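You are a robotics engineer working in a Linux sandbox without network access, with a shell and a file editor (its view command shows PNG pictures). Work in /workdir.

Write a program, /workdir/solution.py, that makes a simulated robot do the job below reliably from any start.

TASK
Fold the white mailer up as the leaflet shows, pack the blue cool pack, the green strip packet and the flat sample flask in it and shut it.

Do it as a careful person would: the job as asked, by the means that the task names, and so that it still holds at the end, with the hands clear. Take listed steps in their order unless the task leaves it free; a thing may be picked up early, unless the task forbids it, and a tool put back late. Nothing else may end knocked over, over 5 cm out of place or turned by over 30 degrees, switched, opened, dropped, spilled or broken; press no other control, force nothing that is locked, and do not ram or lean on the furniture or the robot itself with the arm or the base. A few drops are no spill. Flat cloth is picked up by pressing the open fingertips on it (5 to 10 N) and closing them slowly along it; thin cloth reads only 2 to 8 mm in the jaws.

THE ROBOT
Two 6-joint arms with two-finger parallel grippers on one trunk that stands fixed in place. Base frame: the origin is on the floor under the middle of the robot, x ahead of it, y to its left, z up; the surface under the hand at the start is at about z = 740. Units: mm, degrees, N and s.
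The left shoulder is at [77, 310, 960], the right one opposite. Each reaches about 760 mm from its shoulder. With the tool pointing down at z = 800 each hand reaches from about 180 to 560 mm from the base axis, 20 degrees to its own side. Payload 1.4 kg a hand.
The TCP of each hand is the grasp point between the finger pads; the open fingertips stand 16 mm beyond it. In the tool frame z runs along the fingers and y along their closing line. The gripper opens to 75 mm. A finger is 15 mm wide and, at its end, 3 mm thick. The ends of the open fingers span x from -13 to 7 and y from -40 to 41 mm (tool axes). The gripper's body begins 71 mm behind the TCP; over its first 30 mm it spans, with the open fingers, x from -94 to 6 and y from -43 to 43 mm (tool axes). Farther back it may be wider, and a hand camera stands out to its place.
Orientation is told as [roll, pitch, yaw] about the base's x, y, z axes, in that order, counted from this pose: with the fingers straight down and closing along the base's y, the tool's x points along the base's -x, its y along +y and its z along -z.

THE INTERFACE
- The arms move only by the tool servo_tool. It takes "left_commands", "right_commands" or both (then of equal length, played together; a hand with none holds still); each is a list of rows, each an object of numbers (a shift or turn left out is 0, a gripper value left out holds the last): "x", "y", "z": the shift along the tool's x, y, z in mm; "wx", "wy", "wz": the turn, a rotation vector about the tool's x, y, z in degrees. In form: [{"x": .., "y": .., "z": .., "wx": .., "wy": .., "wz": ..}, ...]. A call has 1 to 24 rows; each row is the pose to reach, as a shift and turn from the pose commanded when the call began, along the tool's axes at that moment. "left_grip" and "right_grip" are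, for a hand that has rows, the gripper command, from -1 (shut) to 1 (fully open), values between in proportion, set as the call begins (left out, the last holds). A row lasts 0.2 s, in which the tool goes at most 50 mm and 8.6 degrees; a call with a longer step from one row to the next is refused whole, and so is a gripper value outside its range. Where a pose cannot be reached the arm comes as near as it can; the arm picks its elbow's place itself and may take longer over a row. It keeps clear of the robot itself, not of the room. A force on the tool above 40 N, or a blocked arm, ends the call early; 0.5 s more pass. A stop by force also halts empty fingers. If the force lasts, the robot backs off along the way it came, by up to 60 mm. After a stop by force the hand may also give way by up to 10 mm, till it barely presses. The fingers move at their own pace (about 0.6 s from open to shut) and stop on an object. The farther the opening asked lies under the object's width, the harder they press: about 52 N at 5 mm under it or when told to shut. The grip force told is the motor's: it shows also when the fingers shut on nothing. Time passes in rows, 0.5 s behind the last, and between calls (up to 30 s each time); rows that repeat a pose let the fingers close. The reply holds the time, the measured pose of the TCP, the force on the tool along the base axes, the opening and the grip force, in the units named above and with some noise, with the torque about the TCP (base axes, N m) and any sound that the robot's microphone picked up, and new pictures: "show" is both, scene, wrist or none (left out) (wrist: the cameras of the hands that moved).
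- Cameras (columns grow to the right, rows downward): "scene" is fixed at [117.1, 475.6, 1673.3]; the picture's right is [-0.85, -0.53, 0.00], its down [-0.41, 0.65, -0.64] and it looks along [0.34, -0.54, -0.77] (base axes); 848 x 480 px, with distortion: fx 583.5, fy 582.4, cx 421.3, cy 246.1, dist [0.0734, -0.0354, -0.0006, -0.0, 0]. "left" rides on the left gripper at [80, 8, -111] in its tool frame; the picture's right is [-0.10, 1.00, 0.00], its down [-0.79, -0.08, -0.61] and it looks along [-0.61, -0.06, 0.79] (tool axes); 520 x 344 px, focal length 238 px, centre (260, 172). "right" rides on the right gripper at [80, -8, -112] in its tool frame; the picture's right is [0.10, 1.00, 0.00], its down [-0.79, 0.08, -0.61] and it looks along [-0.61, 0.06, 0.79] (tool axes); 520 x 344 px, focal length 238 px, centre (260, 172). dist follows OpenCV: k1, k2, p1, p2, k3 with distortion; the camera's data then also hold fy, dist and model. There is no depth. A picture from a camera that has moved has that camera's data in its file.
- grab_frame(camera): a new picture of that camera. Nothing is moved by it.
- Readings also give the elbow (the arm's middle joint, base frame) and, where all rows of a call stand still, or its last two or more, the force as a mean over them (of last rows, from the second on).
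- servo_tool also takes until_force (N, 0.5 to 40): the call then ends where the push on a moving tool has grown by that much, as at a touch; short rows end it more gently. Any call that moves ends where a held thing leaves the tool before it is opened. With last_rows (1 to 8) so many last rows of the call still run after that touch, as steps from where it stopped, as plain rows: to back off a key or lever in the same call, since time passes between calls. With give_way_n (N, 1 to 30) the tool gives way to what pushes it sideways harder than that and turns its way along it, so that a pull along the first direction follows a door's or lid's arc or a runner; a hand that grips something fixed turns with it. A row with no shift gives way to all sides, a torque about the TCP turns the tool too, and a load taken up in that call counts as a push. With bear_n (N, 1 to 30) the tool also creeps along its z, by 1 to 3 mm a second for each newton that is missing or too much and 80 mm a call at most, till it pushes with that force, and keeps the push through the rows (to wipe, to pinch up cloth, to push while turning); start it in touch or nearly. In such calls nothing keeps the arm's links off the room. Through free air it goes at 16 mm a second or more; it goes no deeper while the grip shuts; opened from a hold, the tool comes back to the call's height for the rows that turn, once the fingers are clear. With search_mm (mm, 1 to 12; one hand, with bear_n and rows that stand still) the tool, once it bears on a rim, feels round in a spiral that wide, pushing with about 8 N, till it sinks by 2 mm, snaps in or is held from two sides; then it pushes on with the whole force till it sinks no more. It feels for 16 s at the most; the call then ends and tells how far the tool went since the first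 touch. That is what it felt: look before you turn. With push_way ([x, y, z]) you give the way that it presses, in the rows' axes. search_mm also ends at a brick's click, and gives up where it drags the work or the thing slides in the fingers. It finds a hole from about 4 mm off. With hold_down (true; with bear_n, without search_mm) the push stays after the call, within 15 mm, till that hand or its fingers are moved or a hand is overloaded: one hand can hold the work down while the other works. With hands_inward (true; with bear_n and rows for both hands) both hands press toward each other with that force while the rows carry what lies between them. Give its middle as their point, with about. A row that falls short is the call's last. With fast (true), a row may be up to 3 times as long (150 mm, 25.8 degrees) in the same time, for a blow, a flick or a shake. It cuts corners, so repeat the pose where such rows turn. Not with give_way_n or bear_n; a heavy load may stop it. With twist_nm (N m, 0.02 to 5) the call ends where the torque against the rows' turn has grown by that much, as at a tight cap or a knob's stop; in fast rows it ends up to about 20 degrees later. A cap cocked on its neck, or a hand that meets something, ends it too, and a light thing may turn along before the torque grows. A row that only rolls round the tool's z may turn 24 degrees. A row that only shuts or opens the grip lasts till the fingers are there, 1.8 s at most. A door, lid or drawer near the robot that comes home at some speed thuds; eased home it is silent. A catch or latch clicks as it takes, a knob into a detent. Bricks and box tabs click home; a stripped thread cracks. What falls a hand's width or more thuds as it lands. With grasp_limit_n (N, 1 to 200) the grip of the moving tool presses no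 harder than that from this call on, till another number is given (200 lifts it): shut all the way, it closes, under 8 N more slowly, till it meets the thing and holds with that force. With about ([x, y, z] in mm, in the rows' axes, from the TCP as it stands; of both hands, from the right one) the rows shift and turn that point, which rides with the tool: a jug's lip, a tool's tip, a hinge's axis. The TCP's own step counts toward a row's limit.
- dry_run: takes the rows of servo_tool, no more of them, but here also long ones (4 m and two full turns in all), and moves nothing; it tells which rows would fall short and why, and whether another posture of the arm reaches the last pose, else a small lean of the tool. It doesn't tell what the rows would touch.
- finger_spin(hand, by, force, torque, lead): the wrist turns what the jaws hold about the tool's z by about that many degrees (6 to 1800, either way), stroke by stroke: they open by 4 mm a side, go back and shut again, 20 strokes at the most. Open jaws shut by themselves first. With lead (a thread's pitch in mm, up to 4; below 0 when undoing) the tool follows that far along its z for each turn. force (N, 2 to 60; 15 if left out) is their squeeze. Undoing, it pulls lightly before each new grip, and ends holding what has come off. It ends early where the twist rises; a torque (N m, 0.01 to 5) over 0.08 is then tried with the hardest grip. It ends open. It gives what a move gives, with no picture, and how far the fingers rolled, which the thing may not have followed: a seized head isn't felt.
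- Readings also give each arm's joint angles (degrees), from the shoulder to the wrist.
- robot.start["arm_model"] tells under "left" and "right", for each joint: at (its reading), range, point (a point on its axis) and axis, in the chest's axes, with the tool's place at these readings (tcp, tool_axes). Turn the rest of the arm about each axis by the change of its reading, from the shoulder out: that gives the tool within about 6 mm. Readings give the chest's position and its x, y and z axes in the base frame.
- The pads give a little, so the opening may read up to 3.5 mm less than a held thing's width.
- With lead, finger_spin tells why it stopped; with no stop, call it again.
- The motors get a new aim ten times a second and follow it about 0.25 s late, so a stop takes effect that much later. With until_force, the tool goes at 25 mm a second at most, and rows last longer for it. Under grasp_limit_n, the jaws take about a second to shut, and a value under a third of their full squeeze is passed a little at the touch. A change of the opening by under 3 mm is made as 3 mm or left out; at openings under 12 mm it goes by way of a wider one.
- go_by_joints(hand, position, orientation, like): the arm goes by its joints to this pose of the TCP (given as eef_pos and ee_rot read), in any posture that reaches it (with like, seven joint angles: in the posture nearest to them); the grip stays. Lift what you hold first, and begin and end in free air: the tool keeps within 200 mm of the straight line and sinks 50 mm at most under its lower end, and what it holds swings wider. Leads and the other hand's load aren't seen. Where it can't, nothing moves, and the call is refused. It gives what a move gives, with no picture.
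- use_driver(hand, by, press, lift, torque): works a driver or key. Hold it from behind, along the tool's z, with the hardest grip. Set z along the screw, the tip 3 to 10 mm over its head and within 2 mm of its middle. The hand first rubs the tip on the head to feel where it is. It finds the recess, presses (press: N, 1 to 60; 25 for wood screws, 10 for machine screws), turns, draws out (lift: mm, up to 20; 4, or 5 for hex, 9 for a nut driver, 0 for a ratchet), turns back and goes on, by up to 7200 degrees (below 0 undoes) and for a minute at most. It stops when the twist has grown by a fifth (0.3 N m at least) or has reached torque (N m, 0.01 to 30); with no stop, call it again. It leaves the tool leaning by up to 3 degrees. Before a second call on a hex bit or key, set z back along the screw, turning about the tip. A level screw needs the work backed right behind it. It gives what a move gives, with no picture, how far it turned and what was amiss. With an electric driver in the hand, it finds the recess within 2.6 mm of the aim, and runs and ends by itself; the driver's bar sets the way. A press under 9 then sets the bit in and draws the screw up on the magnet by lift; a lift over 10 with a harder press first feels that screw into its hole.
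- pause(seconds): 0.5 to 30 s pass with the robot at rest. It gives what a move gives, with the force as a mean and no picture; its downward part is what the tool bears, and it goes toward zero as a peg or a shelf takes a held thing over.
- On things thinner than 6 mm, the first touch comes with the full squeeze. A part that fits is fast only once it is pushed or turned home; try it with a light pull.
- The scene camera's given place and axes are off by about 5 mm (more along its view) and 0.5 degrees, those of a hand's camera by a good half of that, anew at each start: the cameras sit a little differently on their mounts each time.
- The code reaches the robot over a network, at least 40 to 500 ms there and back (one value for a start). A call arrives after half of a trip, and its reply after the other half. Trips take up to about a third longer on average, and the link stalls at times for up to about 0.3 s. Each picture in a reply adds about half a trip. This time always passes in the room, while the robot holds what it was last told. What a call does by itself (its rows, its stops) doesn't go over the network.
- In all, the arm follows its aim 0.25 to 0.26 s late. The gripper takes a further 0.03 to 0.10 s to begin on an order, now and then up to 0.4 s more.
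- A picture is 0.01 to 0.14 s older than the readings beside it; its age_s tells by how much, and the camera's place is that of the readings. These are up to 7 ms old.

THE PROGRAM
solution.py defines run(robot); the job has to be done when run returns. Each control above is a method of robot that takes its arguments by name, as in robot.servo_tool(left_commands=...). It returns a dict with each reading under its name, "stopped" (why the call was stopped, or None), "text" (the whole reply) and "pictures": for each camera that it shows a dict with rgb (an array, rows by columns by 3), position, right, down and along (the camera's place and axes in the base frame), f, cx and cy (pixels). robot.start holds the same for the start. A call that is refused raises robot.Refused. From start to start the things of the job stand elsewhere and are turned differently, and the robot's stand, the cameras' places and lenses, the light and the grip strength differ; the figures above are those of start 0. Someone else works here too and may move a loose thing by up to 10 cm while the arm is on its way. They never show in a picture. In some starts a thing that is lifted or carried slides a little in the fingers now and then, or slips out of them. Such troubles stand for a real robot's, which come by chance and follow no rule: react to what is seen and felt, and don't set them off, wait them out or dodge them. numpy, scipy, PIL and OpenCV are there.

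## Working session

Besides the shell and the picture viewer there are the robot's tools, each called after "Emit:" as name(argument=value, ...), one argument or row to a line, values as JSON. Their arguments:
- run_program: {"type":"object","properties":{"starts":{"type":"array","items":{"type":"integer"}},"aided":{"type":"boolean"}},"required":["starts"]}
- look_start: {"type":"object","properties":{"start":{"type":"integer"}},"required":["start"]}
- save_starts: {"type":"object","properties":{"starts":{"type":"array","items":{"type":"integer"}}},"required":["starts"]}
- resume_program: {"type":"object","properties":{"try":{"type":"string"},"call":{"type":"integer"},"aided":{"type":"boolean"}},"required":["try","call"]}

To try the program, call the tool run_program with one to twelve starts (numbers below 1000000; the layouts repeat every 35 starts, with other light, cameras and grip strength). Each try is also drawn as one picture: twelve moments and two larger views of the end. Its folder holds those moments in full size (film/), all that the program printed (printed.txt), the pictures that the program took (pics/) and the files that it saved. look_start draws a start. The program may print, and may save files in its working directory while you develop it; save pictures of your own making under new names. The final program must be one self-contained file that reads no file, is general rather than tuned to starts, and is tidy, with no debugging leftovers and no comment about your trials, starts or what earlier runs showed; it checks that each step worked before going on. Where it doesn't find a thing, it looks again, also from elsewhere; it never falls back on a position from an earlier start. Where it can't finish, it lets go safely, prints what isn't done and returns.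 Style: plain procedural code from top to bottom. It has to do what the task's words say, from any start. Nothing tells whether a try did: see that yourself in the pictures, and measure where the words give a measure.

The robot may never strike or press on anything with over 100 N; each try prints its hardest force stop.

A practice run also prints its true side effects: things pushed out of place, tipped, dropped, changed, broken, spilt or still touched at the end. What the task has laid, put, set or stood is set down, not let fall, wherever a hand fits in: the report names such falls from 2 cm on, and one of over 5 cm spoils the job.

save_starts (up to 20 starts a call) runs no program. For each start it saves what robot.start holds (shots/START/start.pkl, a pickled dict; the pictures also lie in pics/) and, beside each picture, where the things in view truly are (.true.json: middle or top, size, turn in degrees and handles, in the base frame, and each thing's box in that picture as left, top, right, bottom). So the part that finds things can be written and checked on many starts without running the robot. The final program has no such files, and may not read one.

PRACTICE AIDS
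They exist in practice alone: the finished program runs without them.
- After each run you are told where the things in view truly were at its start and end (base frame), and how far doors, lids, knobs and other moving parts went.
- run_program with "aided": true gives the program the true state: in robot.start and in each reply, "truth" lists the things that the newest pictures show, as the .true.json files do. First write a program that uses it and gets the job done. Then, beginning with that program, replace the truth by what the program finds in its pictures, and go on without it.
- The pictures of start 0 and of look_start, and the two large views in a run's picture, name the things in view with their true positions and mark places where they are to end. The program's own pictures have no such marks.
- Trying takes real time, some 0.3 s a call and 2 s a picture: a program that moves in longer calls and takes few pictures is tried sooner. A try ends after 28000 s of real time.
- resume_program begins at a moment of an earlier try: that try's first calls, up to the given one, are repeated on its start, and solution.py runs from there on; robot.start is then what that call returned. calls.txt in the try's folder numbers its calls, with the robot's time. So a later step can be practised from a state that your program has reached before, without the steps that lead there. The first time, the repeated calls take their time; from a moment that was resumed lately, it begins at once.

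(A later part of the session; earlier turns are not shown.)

```bash
cd /workdir/dev; sed -n 1,420p main.py
```

```text
"""Fold the white mailer, pack the cool pack, the strip packet and the flask in it, and shut it."""
import re
from collections import namedtuple
from types import SimpleNamespace

import cv2
import numpy as np
from scipy.optimize import minimize
from scipy.spatial.transform import Rotation

TABLE = 740.0
LEFT, RIGHT = -1, 1
NAME = {LEFT: "left", RIGHT: "right"}
S = SimpleNamespace()


class Failed(Exception):
    pass


# ---------------------------------------------------------------- geometry

def vec(*v):
    return np.array(v, float)


def unit(v):
    v = np.array(v, float)
    return v / np.linalg.norm(v)


def sin(a):
    return np.sin(np.radians(a))


def cos(a):
    return np.cos(np.radians(a))


def atan(y, x):
    return np.degrees(np.arctan2(y, x))


def wrap(a):
    return (a + 180) % 360 - 180


def turn(v):
    """Rotation matrix of a rotation vector in degrees."""
    return cv2.Rodrigues(np.radians(np.array(v, float)))[0]


def turn_of(R):
    return np.degrees(Rotation.from_matrix(R).as_rotvec())


def rx(a):
    return turn((a, 0, 0))


def ry(a):
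    return turn((0, a, 0))


def rz(a):
    return turn((0, 0, a))


def attitude(along, camera):
    """Tool axes with the fingers pointing along one direction and the camera's side facing another."""
    z = unit(along)
    x = unit(vec(*camera) - z * (z @ vec(*camera)))
    return np.c_[x, np.cross(z, x), z]


def leaning(heading, lean, roll=0):
    """Fingers that point down and by `lean` toward `heading`; with no roll the camera trails."""
    return rz(heading) @ ry(-lean) @ rz(roll) @ DOWN


DOWN = np.diag([-1.0, 1.0, -1.0])

# ---------------------------------------------------------------- the arms

LOW = vec(-148, -88, 17, -88, 2, -118)
HIGH = vec(173, 118, 175, 88, 178, 118)
STIFFNESS = vec(60, 68, 60, 12, 11.3, 9)  # N m per radian
FRICTION = vec(.3, .5, .5, .4, .4, .3)  # degrees by which a joint trails its command
FLANGE = np.array([[0, 0, 1.0], [0, 1, 0], [-1, 0, 0]])
TIP = vec(0, 0, 16)
HAND_CORNERS = np.array([(x, y * s, z) for s in (1, -1) for x, y, z in (
    (104, 22, -104), (104, 22, -138), (70, 22, -104), (8, 43, -60), (8, 43, -101), (-94, 43, -50), (-94, 43, -101),
    (-44, 32, -190), (-12, 0, -190))], float)


def shoulder(hand):
    return vec(60, -300 * hand, 960)


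def chain(hand, q):
    """The tool's place and axes, and a point and the axis of each joint."""
    R = rz(hand * q[0])
    p0 = shoulder(hand)
    p1 = p0 + R @ vec(20, 0, 0)
    axes = [vec(0, 0, hand)] + [R[:, 1]] * 3
    R = R @ ry(q[1])
    p2 = p1 + R @ vec(0, 0, 264)
    R = R @ ry(q[2] - 90)
    p3 = p2 + R @ vec(245, 0, 60)
    R = R @ ry(q[3])
    p4 = p3 + R @ vec(74, 0, 0)
    axes.append(-hand * R[:, 2])
    R = R @ rz(-hand * (q[4] - 90))
    axes.append(hand * R[:, 0])
    R = R @ rx(hand * q[5])
    return p4 + R @ vec(166.3, 0, -44), R @ FLANGE, np.array([p0, p1, p2, p3, p4, p4]), np.array(axes)


def joints(hand, p, R):
    """Joint angles for a tool pose, and how many degrees they keep from their limits."""
    w = p - R @ vec(44, 0, 166.3) - shoulder(hand)
    azimuth = atan(w[1], w[0])
    M = rz(-azimuth) @ R @ FLANGE.T
    swing = np.degrees(np.arcsin(np.clip(M[1, 0], -1, 1)))
    pitch = wrap(atan(-M[2, 0], M[0, 0]) - 90) + 90
    N = (ry(pitch) @ rz(swing)).T @ M
    u, v = np.hypot(w[0], w[1]) - 20 - 74 * cos(pitch), w[2] + 74 * sin(pitch)
    span, upper, fore = np.hypot(u, v), 264, np.hypot(245, 60)
    bend = np.degrees(np.arccos(np.clip((span ** 2 - upper ** 2 - fore ** 2) / (2 * upper * fore), -1, 1)))
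    lift = atan(u, v) - atan(fore * sin(bend), upper + fore * cos(bend))
    elbow = bend + atan(60, 245)
    q = vec(hand * azimuth, lift, elbow, pitch - lift - elbow + 90, 90 - hand * swing, hand * atan(N[2, 1], N[1, 1]))
    return q, min((q - LOW).min(), (HIGH - q).min(), (upper + fore - span) / 2)


def read_pose(hand):
    R = Rotation.from_euler("xyz", S.reply[NAME[hand] + "_ee_rot"], degrees=True).as_matrix() @ DOWN
    return vec(*S.reply[NAME[hand] + "_eef_pos"]), R


def read_joints(hand):
    return joints(hand, *read_pose(hand))[0]


def joint_error(hand):
    """True minus read joint angles: the joints' offsets and the first joint's play."""
    return S.offset[hand] + vec(S.play[hand] * S.slack[hand], 0, 0, 0, 0, 0)


def true_pose(hand):
    return chain(hand, read_joints(hand) + joint_error(hand))[:2]


def width(hand):
    return S.reply[NAME[hand] + "_width"]


# A waypoint: where a point of the tool is to be, the tool's axes, the force that it is to exert,
# that point in tool axes, and the longest step of a row on the way there.
Way = namedtuple("Way", "at R force point step")


def way(at, R, force=(0, 0, 0), point=TIP, step=45):
    return Way(vec(*at), R, vec(*force), vec(*point), step)


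def box_way(at, R, force=(0, 0, 0), point=TIP, step=45):
    """The same, given in the mailer's frame."""
    M = rz(S.box[2])
    return way(from_box(at), M @ R, M @ vec(*force), point, step)


def raised(w, height, step=45):
    return w._replace(at=w.at + (0, 0, height), force=np.zeros(3), step=step)


def backed(w, by, step=45):
    return w._replace(at=w.at - w.R[:, 2] * by, force=np.zeros(3), step=step)


def shifted(w, *by):
    return w._replace(at=w.at + rz(S.box[2]) @ vec(*by), force=np.zeros(3))


def pushing(w, *force):
    return w._replace(force=rz(S.box[2]) @ vec(*force))


def landing(w, height=60):
    """From above down to a waypoint, whose force comes only after the touch."""
    return [raised(w, height, 70), raised(w, 10, 30), raised(w, -1, 12), w._replace(step=20)]


def pad_of(R, heading, opening):
    """The tip of the finger whose pad faces a heading."""
    return vec(0, -opening / 2 * np.sign(R[:, 1] @ (cos(heading), sin(heading), 0)), 16)


def from_box(at):
    return vec(S.box[0], S.box[1], TABLE) + rz(S.box[2]) @ vec(*at)


def to_box(at):
    return rz(-S.box[2]) @ (at - vec(S.box[0], S.box[1], TABLE))


def point_now(hand, point=TIP):
    p, R = true_pose(hand)
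    return p + R @ vec(*point)


def way_joints(hand, w):
    """Joint angles for a waypoint, and how well they keep from their limits and the hand from the trunk."""
    p = w.at - w.R @ w.point
    q, margin = joints(hand, p, w.R)
    corners = HAND_CORNERS @ w.R.T + p
    from_trunk = np.maximum(corners[:, 0] - 160, np.abs(corners[:, 2] - 821) - 41).min()
    return q, min(margin, from_trunk / 3)


def reachable(hand, ways, margin=3):
    return all(way_joints(hand, w)[1] > margin for w in ways)


def heading_from_shoulder(hand, at):
    return atan(at[1] - shoulder(hand)[1], at[0] - shoulder(hand)[0])


def felt_force(hand):
    """The force that a hand exerts, judged by how far the soft arm stays behind its aim."""
    w = S.aim[hand]
    points, axes = chain(hand, read_joints(hand) + joint_error(hand))[2:]
    levers = np.cross(axes, (w.at - points) / 1000)
    softness = 1000 * levers.T @ (levers / STIFFNESS[:, None])
    return w.force + np.linalg.solve(softness + np.eye(3) * .5, w.at - point_now(hand, w.point))


def between(a, b, n):
    start = a.at + a.R @ (b.point - a.point)
    spin = turn_of(a.R.T @ b.R)
    return [Way(start + (b.at - start) * t, a.R @ turn(spin * t), a.force + (b.force - a.force) * t, b.point, b.step)
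            for t in np.arange(1, n + 1) / n]


def rows_between(a, b):
    far = np.linalg.norm(b.at - a.at - a.R @ (b.point - a.point)) + 3 * np.linalg.norm(b.force - a.force)
    spin = np.linalg.norm(turn_of(a.R.T @ b.R))
    return between(a, b, max(1, int(np.ceil(max(far / b.step, spin / (15 if b.step >= 30 else 8)) - .01))))


def within_reach(hand, w):
    """The waypoint, with the fingers leant away from the shoulder as far as the arm needs to get there."""
    M = rz(heading_from_shoulder(hand, w.at))
    for lean in range(0, 31, 2):
        leant = w._replace(R=M @ ry(-lean) @ M.T @ w.R)
        q = way_joints(hand, leant)[0]
        if q[2] > 24 and q[3] < 84:
            return leant
    return w


def command_for(hand, w):
    """The pose to command so that the soft, rubbing, miscalibrated arm gets to a waypoint with its force."""
    q = way_joints(hand, within_reach(hand, w))[0]
    points, axes = chain(hand, q)[2:]
    give = np.degrees(np.cross(axes, (w.at - points) / 1000) @ w.force / STIFFNESS)
    S.drift[hand] = np.clip(S.drift[hand] + (q - S.last_joints[hand]) / .4, -1, 1)
    S.last_joints[hand] = q
    S.slack[hand] = np.clip(-S.drift[hand][0] - give[0] / .15, -1, 1)
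    return chain(hand, np.clip(q + give + FRICTION * S.drift[hand] - joint_error(hand), LOW + 1, HIGH - 1))[:2]


def long_step(a, b, far, spin):
    return np.linalg.norm(b[0] - a[0]) > far or np.linalg.norm(turn_of(a[1].T @ b[1])) > spin


def in_short_steps(rows):
    """Rows of commanded poses, with more put in wherever a step is longer than the robot takes."""
    for before, row in zip([S.command] + rows, rows):
        if any(long_step(before[hand], row[hand], 140, 24) for hand in row):
            halfway = {hand: ((before[hand][0] + p) / 2, R @ turn(turn_of(R.T @ before[hand][1]) / 2))
                       for hand, (p, R) in row.items()}
            k = next(k for k, other in enumerate(rows) if other is row)
            return in_short_steps(rows[:k] + [halfway] + rows[k:])
    return rows


def servo(rows, grips, options):
    """Plays up to 24 rows, each a commanded pose for the hands that move. Returns why it stopped, if it did."""
    call = dict(options)
    for hand in rows[0]:
        p0, R0 = S.command[hand]
        path = [row[hand] for row in rows]
        if any(long_step(a, b, 48, 8.4) for a, b in zip([(p0, R0)] + path, path)):
            call["fast"] = True
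        steps = [map(float, (*R0.T @ (p - p0), *turn_of(R0.T @ R))) for p, R in path]
        call[NAME[hand] + "_commands"] = [dict(zip(("x", "y", "z", "wx", "wy", "wz"), step)) for step in steps]
        if hand in grips:
            call[NAME[hand] + "_grip"] = float(np.clip(grips[hand] / 37.5 - 1, -1, 1))
    S.reply = S.robot.servo_tool(**call)
    S.command.update(rows[-1])
    S.heard += S.reply["text"]
    return S.reply["stopped"] or ("out of reach" if "out of reach" in S.reply["text"] else "")


def move(ways, grips=None, dwell=0, loaded=False, **options):
    """Takes each hand through its waypoints, all hands together; grips are openings in mm.
    Card that gives way in the jaws stops the robot as a lost load does: unless loaded, the move then goes on."""
    grips, paths = grips or {}, {}
    for hand, hand_ways in ways.items():
        paths[hand] = [S.command[hand]]
        for w in hand_ways:
            paths[hand] += [command_for(hand, row) for row in rows_between(S.aim[hand], w)]
            S.aim[hand] = w
    for hand in grips:
        paths.setdefault(hand, [S.command[hand]])
    count = max(2, max(len(path) for path in paths.values()) + dwell)
    rows, stops = [{hand: path[min(k, len(path) - 1)] for hand, path in paths.items()} for k in range(1, count)], 0
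    while rows:
        rows = in_short_steps(rows)
        stop = servo(rows[:24], grips, options)
        if not stop:
            rows = rows[24:]
        elif "left the tool" in stop and not loaded and stops < 4:
            stops += 1
            done = int(re.search(r"row (\d+)", stop + " row 1").group(1)) - 2
            rows = [{**S.command, **row} for row in rows[np.clip(done, 0, len(rows) - 1):]]
            S.command = {hand: read_pose(hand) for hand in NAME}
        else:
            for hand in NAME:
                take_pose_as_aim(hand)
            raise Failed(stop)


def take_pose_as_aim(hand):
    S.command[hand] = read_pose(hand)
    S.last_joints[hand] = read_joints(hand) + joint_error(hand)
    S.aim[hand] = way(point_now(hand), true_pose(hand)[1])


def begin(robot):
    S.robot, S.reply, S.heard = robot, robot.start, ""
    S.offset = {hand: np.zeros(6) for hand in NAME}
    S.drift = {hand: np.zeros(6) for hand in NAME}
    S.play = {hand: .3 for hand in NAME}
    S.slack = {hand: 0.0 for hand in NAME}
    S.command, S.aim, S.last_joints, S.holds, S.items = {}, {}, {}, {}, {}
    S.folds = {name: 0.0 for name in PANELS if name != "base"}
    S.tone = {hand: unit((15, 11, 7)) for hand in NAME}
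    S.mount = {hand: told_mount(hand, robot.start["pictures"][NAME[hand]]) for hand in NAME}
    S.box = vec(420, 0, 0)
    S.doubt = np.diag(vec(300, 300, 180, *[1, 1, 1.5, 2.5, 2.5, 2.5, .3] * 2) ** 2)
    for hand in NAME:
        take_pose_as_aim(hand)


# ---------------------------------------------------------------- the mailer
# Its frame: the origin under the middle of the base, x to its right, y toward the lid.

CARD = 2.6
Panel = namedtuple("Panel", "parent hinge axis outline")


def mirrored(half):
    return np.array(half + [(-x, y) for x, y in half[::-1] if x], float)


PANELS = {
    "base": Panel(None, (0, 0), (1, 0), mirrored([(98.2, 54), (98.2, -54)])),
    "front": Panel("base", (0, -54), (-1, 0), mirrored([(96, -54), (96, -117), (10, -117), (7, -110), (0, -107)])),
    "back": Panel("base", (0, 54), (1, 0), mirrored([(96, 117), (96, 54)])),
    "lid": Panel("back", (0, 117), (1, 0), mirrored([(88.4, 221.5), (88.4, 117)])),
    "flap": Panel("lid", (0, 221.5), (1, 0),
                  mirrored([(62, 277.5), (70, 276), (77, 271.5), (81.5, 265), (83, 257), (83, 221.5)])),
}
for side in NAME:
    ear = np.array([(95, 114.5), (120, 113), (144, 99), (144, 60), (141, 57), (95, 57)])
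    for name, parent, x, outline in (
            ("front ear", "front", 95, ear[::-1] * (1, -1)),
            ("back ear", "back", 95, ear),
            ("outer", "base", 98.2, [(98.2, 55.3), (162, 55.3), (162, -55.3), (98.2, -55.3)]),
            ("top", ("outer", side), 161.2, [(161.2, 52), (168.2, 52), (168.2, -52), (161.2, -52)]),
            ("inner", ("top", side), 168.2, [(168.2, 51.8), (227.5, 49), (227.5, -49), (168.2, -51.8)]),
            ("wing", "lid", 87, [(87, 215.8), (140.5, 196), (140.5, 164), (132, 151), (122, 139), (110, 128.5),
                                 (98, 121.5), (87, 119)])):
        PANELS[name, side] = Panel(parent, (side * x, 0), (0, -side), (np.array(outline) * (side, 1))[::side])


def panel_frames(folds):
    """For each panel, the turn and shift that take a point of the flat blank to its folded place."""
    frames = {"base": (np.eye(3), np.zeros(3))}
    for name, panel in PANELS.items():
        if panel.parent:
            R, p = frames[panel.parent]
            hinge, fold = vec(*panel.hinge, CARD / 2), turn(vec(*panel.axis, 0) * folds.get(name, 0))
            frames[name] = R @ fold, p + R @ (hinge - fold @ hinge)
    return frames


def on_panel(name, x, y, folds, above=0):
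    R, p = panel_frames(folds)[name]
    return R @ vec(x, y, CARD / 2 + above) + p


def lineage(name):
    return [name] + lineage(PANELS[name].parent) if name else []


def rim_samples(outline, step=6):
    """Points along an outline and its direction there."""
    samples = []
    for a, b in zip(outline, np.roll(outline, -1, 0)):
        n = int(np.linalg.norm(b - a) / step + .3)
        samples += [(*(a + (b - a) * (k + .5) / n), *unit(b - a)) for k in range(n)]
    return np.array(samples)


RIMS = {name: rim_samples(panel.outline) for name, panel in PANELS.items()}
BLANK = np.array([(x, y, 0) for rim in RIMS.values() for x, y in rim[::3, :2]])
```

```bash
cd /workdir/dev; sed -n 420,960p main.py
```

```text
# ---------------------------------------------------------------- pictures

# `contrast` is each pixel's distance from the table's colour, `table` marks the pixels that have that colour.
Shot = namedtuple("Shot", "hand joints slack opening f centre rgb contrast table")
FINGER_EDGE = np.array([(6, .1, 16), (6, 1.8, 16), (6.8, 5.6, -11.6), (6.8, 22.8, -51.5)])


def shot_of(hand, picture):
    rgb = cv2.GaussianBlur(picture["rgb"].astype(np.float32), (0, 0), .7)
    r, g, b = rgb.transpose(2, 0, 1)
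    brown = (r > 1.45 * b) & (r > 1.12 * g) & (r < 1.75 * g) & (g > 1.1 * b) & (r > 45)
    if brown.sum() > 3000:
        S.tone[hand] = unit(np.median(rgb[brown], 0))
    contrast = np.linalg.norm(np.cross(rgb, S.tone[hand]), axis=2).astype(np.float32)
    table = (contrast < .13 * np.linalg.norm(rgb, axis=2)) & (r > 35) & (g / S.tone[hand][1] > .8 * b / S.tone[hand][2])
    return Shot(hand, read_joints(hand), S.slack[hand], width(hand), picture["f"], vec(picture["cx"], picture["cy"]),
                rgb, contrast, table)


def snap(hand):
    return shot_of(hand, S.robot.grab_frame(camera=NAME[hand])["pictures"][NAME[hand]])


def told_mount(hand, picture):
    p, R = read_pose(hand)
    u, _, v = np.linalg.svd(np.c_[picture["right"], picture["down"], picture["along"]])
    return R.T @ (picture["position"] - p), R.T @ u @ v


def shot_chain(shot):
    play = vec(S.play[shot.hand] * shot.slack, 0, 0, 0, 0, 0)
    return chain(shot.hand, shot.joints + S.offset[shot.hand] + play)


def camera_of(shot):
    p, R = shot_chain(shot)[:2]
    place, axes = S.mount[shot.hand]
    return p + R @ place, R @ axes


def project(shot, camera, points):
    seen = (points - camera[0]) @ camera[1]
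    return shot.centre + shot.f * seen[..., :2] / np.maximum(seen[..., 2:], 5)


def sample(image, uv):
    return cv2.remap(image, uv[..., 0].astype(np.float32), uv[..., 1].astype(np.float32), cv2.INTER_LINEAR)


def robust_step(J, misses, scale, information, so_far):
    """A Gauss-Newton step that discounts outliers, and the information that the measurements add."""
    step = np.zeros(J.shape[1])
    for _ in range(6):
        weights = 1 / (1 + ((misses - J @ step) / scale) ** 2) ** 2
        gained = J.T @ (J * weights[:, None])
        step = np.linalg.solve(gained + information, J.T @ (weights * misses) - information @ so_far)
    return step, gained


def find_mount(shot):
    """Corrects the camera's place on the hand from the outline of the open fingers against the white card."""
    grey = shot.rgb.mean(2)
    place, axes = S.mount[shot.hand]
    edge = FINGER_EDGE + (0, shot.opening / 2, 0)
    stretches = [(a * (1, s, 1), b * (1, s, 1), s, n)
                 for s in (1, -1) for a, b, n in zip(edge, edge[1:], (6, 12, 16))]
    points = np.array([a + (b - a) * (k + 2) / (n + 3) for a, b, s, n in stretches for k in range(n)])
    along = np.array([unit(b - a) * s for a, b, s, n in stretches for k in range(n)])
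    tips = np.array([(6, s * (shot.opening / 2 + .9), 16) for s in (1, -1)])
    found = []
    for u, v in project(shot, (place, axes), tips).astype(int):
        patch = grey[v - 14:v + 22, u - 14:u + 15]
        labels = cv2.connectedComponents((patch < np.percentile(patch, (10, 90)).mean()).astype(np.uint8))[1]
        if np.percentile(patch[0], 20) < 2 * np.percentile(patch, 5) or not labels[-1].any():
            return None
        rows, columns = np.nonzero(labels == np.bincount(labels[-1][labels[-1] > 0]).argmax())
        found.append((u - 14 + columns[rows <= rows.min() + 1].mean(), v - 14.5 + rows.min()))

    def slopes(at, shift):
        return np.stack([project(shot, (place + shift + e * .01, axes), at) - project(shot, (place + shift, axes), at)
                         for e in np.eye(3)], -1) / .01

    shift = np.zeros(3)
    for _ in range(3):
        misses = (found - project(shot, (place + shift, axes), tips)).ravel()
        shift += robust_step(slopes(tips, shift).reshape(4, 3), misses, 100, np.eye(3) * .02, shift)[0]
    coarse = shift.copy()
    for reach in (5, 3, 2):
        uv = project(shot, (place + shift, axes), points)
        normal = normals(project(shot, (place + shift, axes), points + along * .1) - uv)
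        offsets = np.arange(-reach - .5, reach + .51, .25)
        values = sample(grey, uv[:, None] + normal[:, None] * offsets[:, None])
        rise = np.maximum(values[:, 4:] - values[:, :-4], 0)
        peak = np.maximum(rise - .6 * rise.max(1, keepdims=True), 0) + 1e-9
        clear = rise.max(1) > 8
        J = np.einsum("nij,ni->nj", slopes(points, shift), normal)
        shift += robust_step(J[clear], (peak @ offsets[2:-2] / peak.sum(1))[clear], 1, np.eye(3) * .05, shift - coarse)[0]
    return shift + (1, 0, -2.5) if np.linalg.norm(shift) < 12 else None


def normals(directions):
    return np.c_[directions[:, 1], -directions[:, 0]] / (np.linalg.norm(directions, axis=1)[:, None] + 1e-9)


def find_edges(shot, uv, normal, reach):
    """How far along each outward normal a thing gives way to the table, and whether it does."""
    offsets = np.arange(-reach - 3, reach + 3.01, .5)
    lines = uv[:, None] + normal[:, None] * offsets[:, None]
    contrast, table = sample(shot.contrast, lines), sample(shot.table.astype(np.float32), lines)
    drop = (contrast[:, 5:-7] - contrast[:, 7:-5]) * (contrast[:, 1:-11] > 30) * (table[:, 12:] > .5)
    n, k = np.arange(len(uv)), np.argmax(drop * np.exp(-.5 * (offsets[6:-6] / reach) ** 2), 1)
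    k = np.clip(k, 1, drop.shape[1] - 2)
    before, at, after = drop[n, k - 1], drop[n, k], drop[n, k + 1]
    fine = np.clip((before - after) / (2 * (before - 2 * at + after) - 1e-6), -1, 1)
    return offsets[6:-6][k] + fine / 2, at > 7


def placed_panels(box, folds, eye):
    """Each panel's axes, and the place of its origin on the face that is turned to the eye."""
    M, placed = rz(box[2]), {}
    for name, (R, p) in panel_frames(folds).items():
        R, p = M @ R, M @ p + (box[0], box[1], TABLE)
        placed[name] = R, p + R[:, 2] * CARD * (R[:, 2] @ (eye - p) > 0)
    return placed


def silhouette(polygons, shape):
    mask = np.zeros(shape, np.uint8)
    for polygon in polygons:
        cv2.fillPoly(mask, [np.round(np.clip(polygon, -4000, 4000) * 8).astype(np.int32)], 1, shift=3)
    return mask


def outlines(placed):
    return [PANELS[name].outline @ R[:, :2].T + p for name, (R, p) in placed.items()]


def mailer_rim(shot, camera, folds):
    """The points of the mailer's silhouette in a picture: place, pixel, outward normal and panel."""
    placed = placed_panels(S.box, folds, camera[0])
    names = [name for name in placed for _ in RIMS[name]]
    points = np.concatenate([RIMS[name][:, :2] @ R[:, :2].T + p for name, (R, p) in placed.items()])
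    along = np.concatenate([RIMS[name][:, 2:] @ R[:, :2].T for name, (R, p) in placed.items()])
    uv = project(shot, camera, points)
    normal = normals(project(shot, camera, points + along) - uv)
    covered = silhouette([project(shot, camera, o) for o in outlines(placed)], shot.table.shape).astype(np.float32)
    ahead, behind = (sample(covered, uv[:, None] + normal[:, None] * vec(2, 3.5, 5)[:, None] * s) for s in (1, -1))
    normal[ahead[:, 0] > behind[:, 0]] *= -1
    keep = (np.minimum(ahead.max(1), behind.max(1)) < .3) & (np.abs(ahead[:, 0] - behind[:, 0]) > .6)
    keep &= (np.abs(uv - shot.centre) < shot.centre - 3).all(1) & ((points - camera[0]) @ camera[1][:, 2] > 40)
    return points[keep], uv[keep], normal[keep], [name for name, kept in zip(names, keep) if kept]


def state_of(hand):
    """Where a hand's six joint offsets and its play lie in the estimated state, after the mailer's x, y and yaw."""
    return np.arange(7) + (3 if hand == LEFT else 10)


def fit_mailer(shot, loose=None, reaches=(10, 7, 5, 3, 2), guess=None):
    """Fits the mailer's outline to a picture: a Kalman update of its pose, of the arm's errors and of
    the loose folds (name: doubt in degrees, updated too). A guess is the pose at which the mailer seems to lie.
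    Returns how many points of the outline were found."""
    hand, loose = shot.hand, loose or {}
    information = np.diag(1 / vec(*np.ones(17), 1.2, 1.2, 1.2, .4, .4, .4, *loose.values()) ** 2)
    information[:17, :17] = np.linalg.inv(S.doubt)
    so_far, found, targets = np.zeros(len(information)), 0, None
    if guess is not None:
        targets = project(shot, camera_of(shot), BLANK @ rz(guess[2]).T + (guess[0], guess[1], TABLE))
        near = (np.abs(targets - shot.centre) < shot.centre).all(1)
        flat, targets = BLANK[near], targets[near]
    for reach in (0, 0, 0) * (guess is not None) + tuple(reaches):
        p, R, pivots, axes = shot_chain(shot)
        tip, (eye, lens) = p + R @ TIP, camera_of(shot)
        camera = tip + turn(so_far[20:23]) @ (eye - tip) + so_far[17:20], turn(so_far[20:23]) @ lens
        if reach:
            points, uv, normal, names = mailer_rim(shot, camera, S.folds)
            if len(points) < 10:
                return 0
            misses, clear = find_edges(shot, uv, normal, reach)
        else:
            points = np.tile(flat @ rz(S.box[2]).T + from_box((0, 0, 0)), (2, 1))
            normal, names = np.repeat(np.eye(2), len(flat), 0), ["base"] * len(points)
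            misses = ((np.tile(targets, (2, 1)) - project(shot, camera, points)) * normal).sum(1)
            clear = np.ones(len(points), bool)
        here = project(shot, camera, points)
        slope = np.stack([((project(shot, camera, points + e * .1) - here) * normal).sum(1) / .1 for e in np.eye(3)], 1)

        def swing(axis, pivot):
            return np.radians(np.cross(points - pivot, slope) @ axis)

        J = np.zeros((len(points), len(so_far)))
        J[:, :3] = np.c_[slope[:, :2], swing(vec(0, 0, 1), from_box((0, 0, 0)))]
        J[:, state_of(hand)] = -np.c_[np.transpose([swing(*joint) for joint in zip(axes, pivots)]),
                                      swing(axes[0], pivots[0]) * shot.slack]
        J[:, 17:23] = -np.c_[slope, np.transpose([swing(e, tip) for e in np.eye(3)])]
        placed = placed_panels(S.box, S.folds, eye)
        for k, name in enumerate(loose):
            R, p = placed[name]
            rides = [name in lineage(n) for n in names]
            J[:, 23 + k] = swing(R[:, :2] @ PANELS[name].axis, p + R[:, :2] @ PANELS[name].hinge) * rides
        step, gained = robust_step(J[clear], misses[clear], max(reach / 3, .8) if reach else 1000, information, so_far)
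        found = int((clear & (np.abs(misses - J @ step) < 1.2)).sum())
        so_far += step
        S.box = S.box + step[:3]
        for h in NAME:
            S.offset[h], S.play[h] = S.offset[h] + step[state_of(h)[:6]], S.play[h] + step[state_of(h)[6]]
        for k, name in enumerate(loose):
            S.folds[name] += step[23 + k]
    doubt = np.linalg.inv(information + gained)
    S.doubt = doubt[:17, :17]
    loose.update(zip(loose, np.sqrt(np.diag(doubt)[23:] + 1)))
    return found


def doubt_mailer(shift, yaw):
    """Notes that the mailer may have moved."""
    S.doubt[:3, :3] += np.diag(vec(shift, shift, yaw) ** 2)


def from_above(shot, image, middle, half, cell, height=0.0):
    """A picture redrawn as a square map of the table: rows along x, columns along y."""
    steps = np.arange(-half, half + 1) * cell
    grid = np.stack(np.broadcast_arrays(middle[0] + steps[:, None], middle[1] + steps, TABLE + height), -1)
    return sample(image.astype(np.float32), project(shot, camera_of(shot), grid))


def search(shot, shapes, middle, size, reach, cell):
    """Slides shapes (lists of polygons round the origin) over the table near `middle`, to where one best matches
    a gap in the table's colour. Returns the score (1 at best), that shape's index and its place."""
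    eye, half, spare = camera_of(shot)[0] - (middle[0], middle[1], TABLE), int(size / cell), int(reach / cell)
    table = from_above(shot, shot.table, middle, half + spare, cell)
    matches = []
    for k, polygons in enumerate(shapes):
        shadows = [(eye + (p - eye) * eye[2] / np.maximum(eye[2] - p[:, 2:], 20))[:, :2] for p in polygons]
        shape = silhouette([shadow[:, ::-1] / cell + half for shadow in shadows], (2 * half + 1,) * 2)
        blurred = cv2.GaussianBlur(shape.astype(np.float32), (0, 0), 3)
        pattern = np.where(shape, (2 * blurred - 2.1) * (blurred > .62), 2 * blurred).astype(np.float32)
        _, score, _, (column, row) = cv2.minMaxLoc(cv2.matchTemplate(table, pattern, cv2.TM_CCORR))
        matches.append((score / (pattern[pattern > 0].sum() + 1), k, middle[:2] + (vec(row, column) - spare) * cell))
    return max(matches, key=lambda match: match[0])


def search_mailer(shot, reach, spin, spin_step):
    """The score and pose of the flat blank's best match within a reach and a turn from its expected pose."""
    yaws, eye = S.box[2] + np.arange(-spin, spin + 1, spin_step), camera_of(shot)[0] - from_box((0, 0, 0))
    shapes = [[outline - (0, 0, TABLE) for outline in outlines(placed_panels((0, 0, yaw), S.folds, eye + (0, 0, TABLE)))]
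              for yaw in yaws]
    score, k, place = search(shot, shapes, S.box, 340, reach, 4)
    return score, vec(*place, wrap(yaws[k]))


def whiteness(shot):
    """The picture at a quarter of its size: 1 where something white hides the table, -1 where the table shows."""
    eye, lens = camera_of(shot)
    size = shot.table.shape[1] // 4, shot.table.shape[0] // 4
    pixels = np.stack(np.meshgrid(*map(np.arange, size)), -1) * 4 + 1.5
    rays = np.dstack([(pixels - shot.centre) / shot.f, np.ones(size[::-1])]) @ lens.T
    ground = eye + rays * (TABLE - eye[2]) / np.minimum(rays[..., 2:], -.05)
    inside = sample(S.room, (ground[..., 1::-1] - (MAP_Y[0], MAP_X[0])) / 5) > 12
    white, table = (cv2.resize(mask.astype(np.float32), size, interpolation=cv2.INTER_AREA)
                    for mask in ((shot.rgb[..., 2] > 80) & ~shot.table, shot.table))
    return white * inside - table


def match_mailer(shots, loose, starts):
    """Shifts, turns and folds the mailer till it covers the most white and the least table, from each of some starts
    (pose and loose folds). Returns the best, and how much of the white round it that one explains."""
    views = [(shot, camera_of(shot), whiteness(shot)) for shot in shots]
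    scales = vec(25, 25, 8, *loose.values())

    def masks(x):
        folds = {**S.folds, **dict(zip(loose, x[3:]))}
        return [(silhouette([(project(shot, camera, outline) - 1.5) / 4
                             for outline in outlines(placed_panels(x[:3], folds, camera[0]))], white.shape), white)
                for shot, camera, white in views]

    def cost(u, start):
        return 2 * u[:3] @ u[:3] + 6 * u[3:] @ u[3:] - sum((mask * white).sum() for mask, white in masks(start + u * scales))

    fits = []
    for start in starts:
        u = np.zeros(len(scales))
        for size in (1.5, -.5):
            simplex = np.vstack([u, u + size * np.eye(len(u))])
            fit = minimize(cost, u, (start,), "Nelder-Mead", options=dict(initial_simplex=simplex, xatol=.15, fatol=8))
            u = fit.x
        fits.append((fit.fun, start + u * scales))
    best = min(fits, key=lambda fit: fit[0])[1]
    covered, near = np.sum([((mask * white).sum(), (cv2.dilate(mask, np.ones((13, 13))) * white.clip(0)).sum())
                            for mask, white in masks(best)], 0)
    return best, covered / (near + 25)


# ---------------------------------------------------------------- looking about

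def home(hand):
    return way((290, -320 * hand, TABLE + 190), DOWN, step=70)


def view_way(hand, target, R, distance, slant=18):
    """Puts the hand's camera at a distance from a target, which it sees at a slant from the fingers' direction."""
    eye = target - R @ vec(-sin(slant), 0, cos(slant)) * distance
    return way(eye + R @ (TIP - S.mount[hand][0]), R, step=70)


def lookout(hand):
    """Where a hand waits, above its side of the mailer and with all of it in view."""
    return view_way(hand, vec(np.clip(S.box[0], 380, 450), -65 * hand, TABLE + 60), leaning(75 * hand, 18), 330)


def high_lookout(hand):
    return way((300, -190 * hand, TABLE + 300), leaning(25 * hand, 22), step=70)


def overhead(hand, w):
    """The waypoint between the lookout and a place beside the mailer."""
    tip, spin = w.at + w.R @ (TIP - w.point), turn_of(w.R.T @ lookout(hand).R)
    ways = [way((tip[0], tip[1], max(tip[2], TABLE + 170)), w.R @ turn(spin * share), step=70)
            for share in (.5, .4, .3, .2, .1, 0)]
    return next((w for w in ways if reachable(hand, [w], 10)), ways[-1])


def approach(hand, *ways):
    return [overhead(hand, ways[0]), ways[0]._replace(step=70), *ways[1:]]


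def departure(hand, *ways):
    return [*ways, overhead(hand, (S.aim[hand], *ways)[-1]), lookout(hand)]


def loose_folds():
    """The folds whose angles a picture has to tell, and how doubtful they are."""
    if S.folds["inner", LEFT] or S.folds["inner", RIGHT]:
        return {"lid": 20, "flap": 25} if S.folds["flap"] else {"lid": 4}
    return {name: doubt for name, doubt, bent in (("front", 8, "front"), ("back", 8, "back"), ("lid", 4, "back")) if S.folds[bent]}


def recognise(shots):
    """Finds the mailer in some pictures: near where it was, else farther off. A creased lid may stand anyhow."""
    loose = loose_folds()
    starts = [vec(*S.box, *(S.folds[name] for name in loose))]
    if "flap" in loose:
        starts += [vec(*S.box, lid, flap) for lid, flap in ((10, 45), (40, 0), (45, 80), (85, 95))]
    best, share = match_mailer(shots, loose, starts)
    if share < .85:
        shifts = [vec(*(rz(72 * k) @ (75, 0, spin)), *np.zeros(len(loose))) for k in range(5) for spin in (-25, 0, 25)]
        best, share = match_mailer(shots, loose, [best] + [starts[0] + shift for shift in shifts])
        if "flap" in loose:
            best, share = match_mailer(shots, loose, [vec(*best[:3], *start[3:]) for start in starts])
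    if share < .7:
        return False
    doubt_mailer(6 + np.linalg.norm((best[:3] - S.box)[:2]), 2 + abs(best[2] - S.box[2]))
    S.folds.update({name: angle for name, angle in zip(loose, best[3:]) if abs(angle - S.folds[name]) > 8})
    return sum(fit_mailer(shot, loose, guess=best[:3] if shot is shots[0] else None) for shot in shots) > 45


def locate(*hands):
    """Finds the mailer anew from the lookouts of these hands, or else from higher up."""
    for view in (lookout, high_lookout):
        if any(np.linalg.norm(S.aim[hand].at - view(hand).at) > 25 or width(hand) < 40 for hand in hands):
            move({hand: [view(hand)] for hand in hands}, {hand: 75 for hand in hands}, dwell=1)
        S.shots = [snap(hand) for hand in hands]
        if recognise(S.shots):
            return
    raise Failed("the mailer was not seen")


def calibration_shots(hand):
    """Views the flat blank from several postures, which tells the arm's errors and the camera's place."""
    middle = from_box((0, 10, 0))
    heading = heading_from_shoulder(hand, middle)
    shots = []
    for lean, roll, distance, slant in ((5, 0, 300, 18), (15, -70, 280, 18), (35, 0, 260, 18), (15, 70, 280, 18),
                                        (5, 0, 212, 38), (10, 30 * hand, 215, 38)):
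        views = [view_way(hand, middle, leaning(heading, lean + more, roll), distance, slant) for more in range(0, 40, 5)]
        views = [w for w in views if reachable(hand, [w]) and w.at[2] > TABLE + 30]
        if views:
            move({hand: views[:1]}, {hand: 75}, dwell=1)
            shots.append(snap(hand))
    shifts = [shift for shift in map(find_mount, shots) if shift is not None]
    if shifts:
        S.mount[hand] = S.mount[hand][0] + np.median(shifts, 0), S.mount[hand][1]
    return shots


MAP_X, MAP_Y = np.arange(-200, 1301, 5), np.arange(-750, 751, 5)


def map_table(shots):
    """Notes the table's front edge, how far back it is clear, and each place's distance from its bounds."""
    free = sum(from_above(shot, shot.table, (550, 0), 150, 5) for shot in shots) > .5
    blank = [(outline[:, :2] - (MAP_X[0], MAP_Y[0]))[:, ::-1] / 5
             for outline in outlines(placed_panels(S.box, {}, vec(0, 0, 0)))]
    hidden = (~free & (silhouette(blank, free.shape) == 0)).astype(np.uint8)
    disc = cv2.getStructuringElement(cv2.MORPH_ELLIPSE, (19, 19))
    blocked = (hidden & cv2.dilate(cv2.erode(hidden, disc), disc, iterations=2)) > 0
    blocked[-1] = True
    S.back = MAP_X[np.argmax(blocked & (MAP_X > 540)[:, None], 0)]
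    S.edge = np.percentile(MAP_X[np.argmax(~blocked, 0)][np.abs(MAP_Y) < 400], 60)
    S.room = cv2.distanceTransform((~blocked & (MAP_X >= S.edge)[:, None]).astype(np.uint8), cv2.DIST_L2, 5) * 5


def survey():
    """Finds the blank, calibrates the arms on it, and maps the table."""
    shots = [snap(hand) for hand in NAME]
    _, pose, shot = max(((*search_mailer(shot, 240, 180, 6), shot) for shot in shots), key=lambda match: match[0])
    S.box = pose
    if fit_mailer(shot) < 70:
        raise Failed("the mailer was not seen")
    for hand in NAME:
        move({-hand: [home(-hand)]})
        for shot in calibration_shots(hand):
            fit_mailer(shot, guess=search_mailer(shot, 40, 9, 3)[1])
            shots.append(shot)
    move({hand: [home(hand)] for hand in NAME}, dwell=1)
    map_table(shots + [snap(hand) for hand in NAME])


# ---------------------------------------------------------------- the things to pack

SIZE = {"cool pack": (95, 52, 17), "strip packet": (80, 40, 17), "flask": (70, 42, 20)}


def colour_of(name, shot):
    r, g, b = shot.rgb.transpose(2, 0, 1)
    return {"cool pack": (b > 1.5 * r) & (b > 1.1 * g) & (b > 60),
            "strip packet": (g > 1.35 * r) & (g > 1.2 * b) & (g > 30),
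            "flask": (r > 2.1 * g) & (r > 2.1 * b) & (r > 70)}[name]


def spot(name, shot, middle, reach):
    """Looks for a thing near `middle`, by its colour and then its silhouette; notes its pose if it is there."""
    foot = np.array([(1, 1, 0), (1, -1, 0), (-1, -1, 0), (-1, 1, 0)]) * SIZE[name] / 2
    top = foot + (0, 0, SIZE[name][2])
    faces = [foot, top] + [np.array([foot[k - 1], foot[k], top[k], top[k - 1]]) for k in range(4)]
    yaws = np.arange(-90, 90, 4)
    shapes = [[face @ rz(yaw).T for face in faces] for yaw in yaws]
    coloured = from_above(shot, colour_of(name, shot), middle, reach // 3, 3, 12) > .5
    _, _, blobs, centres = cv2.connectedComponentsWithStats(cv2.dilate(coloured.astype(np.uint8), np.ones((9, 9))))
    matches = [search(shot, shapes, middle[:2] + (centre[::-1] - reach // 3) * 3, 110, 50, 2)
               for area, centre in zip(blobs[1:, 4], centres[1:]) if 130 < area < 2500]
    score, k, place = max(matches, key=lambda match: match[0], default=(0, 0, None))
    if score > .6:
        S.items[name] = vec(*place, yaws[k])
    return score > .6


def find_item(name, first):
    """Looks over the table for a thing, from one view after another."""
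    for hand in (first, -first):
        for x, y, height, heading in ((330, 290, 230, 0), (230, 370, 230, 10), (420, 240, 250, -20), (330, 330, 250, 45)):
            w = way((x, -y * hand, TABLE + height), leaning(-heading * hand, (x - 230) / 8), step=70)
            move({hand: [w]}, {hand: 75}, dwell=1)
            if spot(name, snap(hand), vec(500, -250 * hand), 390):
                return
    raise Failed(f"the {name} was not seen")


def hand_for(name):
    return LEFT if S.items[name][1] > 0 else RIGHT


def grasp_way(pose, lean):
    return way((pose[0], pose[1], TABLE + 4), leaning(pose[2], lean), step=25)


def find_grasp(name):
    """The waypoint and lean of a grasp across a thing, or None where it lies out of reach."""
    for lean in (10, 15, 20, 25, 30, 5, 0, -5, -10, -15, -20, -25):
        for flip in (0, 180):
            w = grasp_way(S.items[name] + (0, 0, flip), lean)
            if reachable(hand_for(name), [w, backed(w, 85), raised(w, 35)], 5):
                return w, lean
    return None


def drag_way(hand, at, force=(0, 0, 0)):
    lean = np.interp(np.linalg.norm((at - shoulder(hand))[:2]), (150, 400, 720), (-22, 15, 58))
    return way(at, leaning(heading_from_shoulder(hand, at), lean, 90 * hand), force, step=30)


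def drag_nearer(name):
    """Pulls a thing toward a handy place, by a fingertip hooked behind it or else pressed on its top."""
    hand, (x, y, yaw) = hand_for(name), S.items[name]
    ahead = vec(max(400, S.edge + 90) - x, -360 * hand - y, 0)
    inward = unit(ahead)
    extent = (vec(*SIZE[name][:2]) / 2 / (np.abs(inward @ rz(yaw))[:2] + .01)).min()
    start, force, stroke, lost = vec(x, y, TABLE + 5) - inward * (extent + 30), np.zeros(3), 125, 18
    if ahead[0] > 0 or not reachable(hand, [drag_way(hand, start)]):
        start = vec(x, y, TABLE + SIZE[name][2]) - inward * min(extent - 9, 20)
        force, stroke, lost = inward * 2.5 - (0, 0, 5), extent + 20, 15
    move({hand: landing(drag_way(hand, start, force * (0, 0, 1)), 40)}, {hand: 0})
    move({hand: [drag_way(hand, start + inward * stroke * t, force) for t in (.1, .4, .7, 1)]})
    move({hand: [raised(S.aim[hand], 0), raised(S.aim[hand], 60)]})
    S.items[name] = S.items[name] + inward * (stroke - lost)


def pick_up(name):
    """Takes a thing across its middle, after dragging it nearer if need be. Returns the hand and its lean."""
    for _ in range(7):
        hand, expected, grasp = hand_for(name), S.items[name], find_grasp(name)
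        top = vec(expected[0], expected[1], TABLE + SIZE[name][2])
        move({hand: [backed(grasp[0] if grasp else drag_way(hand, top), 85, 70)]}, {hand: 75}, dwell=1)
        if not spot(name, snap(hand), expected, 165):
            find_item(name, hand)
        elif np.linalg.norm((S.items[name] - expected)[:2]) > 25 or hand != hand_for(name):
            continue
        elif grasp and find_grasp(name):
            w, lean = find_grasp(name)
            move({hand: [backed(w, 85, 70), backed(w, 30), w]})
            move({}, {hand: 0}, grasp_limit_n=10)
            if abs(width(hand) - SIZE[name][1] + 1.5) < 5:
                return hand, lean
            move({hand: [w, w, backed(w, 85)]}, {hand: 75}, grasp_limit_n=200)
        elif not grasp:
            drag_nearer(name)
    raise Failed(f"the {name} could not be picked up")


def set_down(hand, name, ways):
    """Carries a thing through waypoints and lets go of it at the last."""
    move({hand: ways}, loaded=True)
    if width(hand) < SIZE[name][1] - 8:
        raise Failed(f"the {name} slipped out")
    move({}, {hand: width(hand) + 9}, grasp_limit_n=200)


def parking_pose(name, hand, lean):
    """A place beside the working area, away from the table's bounds, the blank and the other things."""
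    def cost(pose):
        others = [np.linalg.norm((other - pose)[:2]) for key, other in S.items.items() if key != name]
        room = S.room[np.searchsorted(MAP_X, pose[0]), np.searchsorted(MAP_Y, pose[1])]
        lacks = vec(70 - room, 120 - min(others, default=120), 345 - np.linalg.norm((S.box - pose)[:2]))
        return np.maximum(lacks, 0) @ (50, 30, 5) + abs(pose[0] - 420) + 2 * abs(abs(pose[1]) - 410)

    poses = sorted((vec(x, -y * hand, 0) for x in range(320, 640, 10) for y in range(380, 540, 10)), key=cost)
    return next(pose for pose in poses if reachable(hand, [grasp_way(pose, lean), backed(grasp_way(pose, lean), 85)], 5))


def find_items():
```

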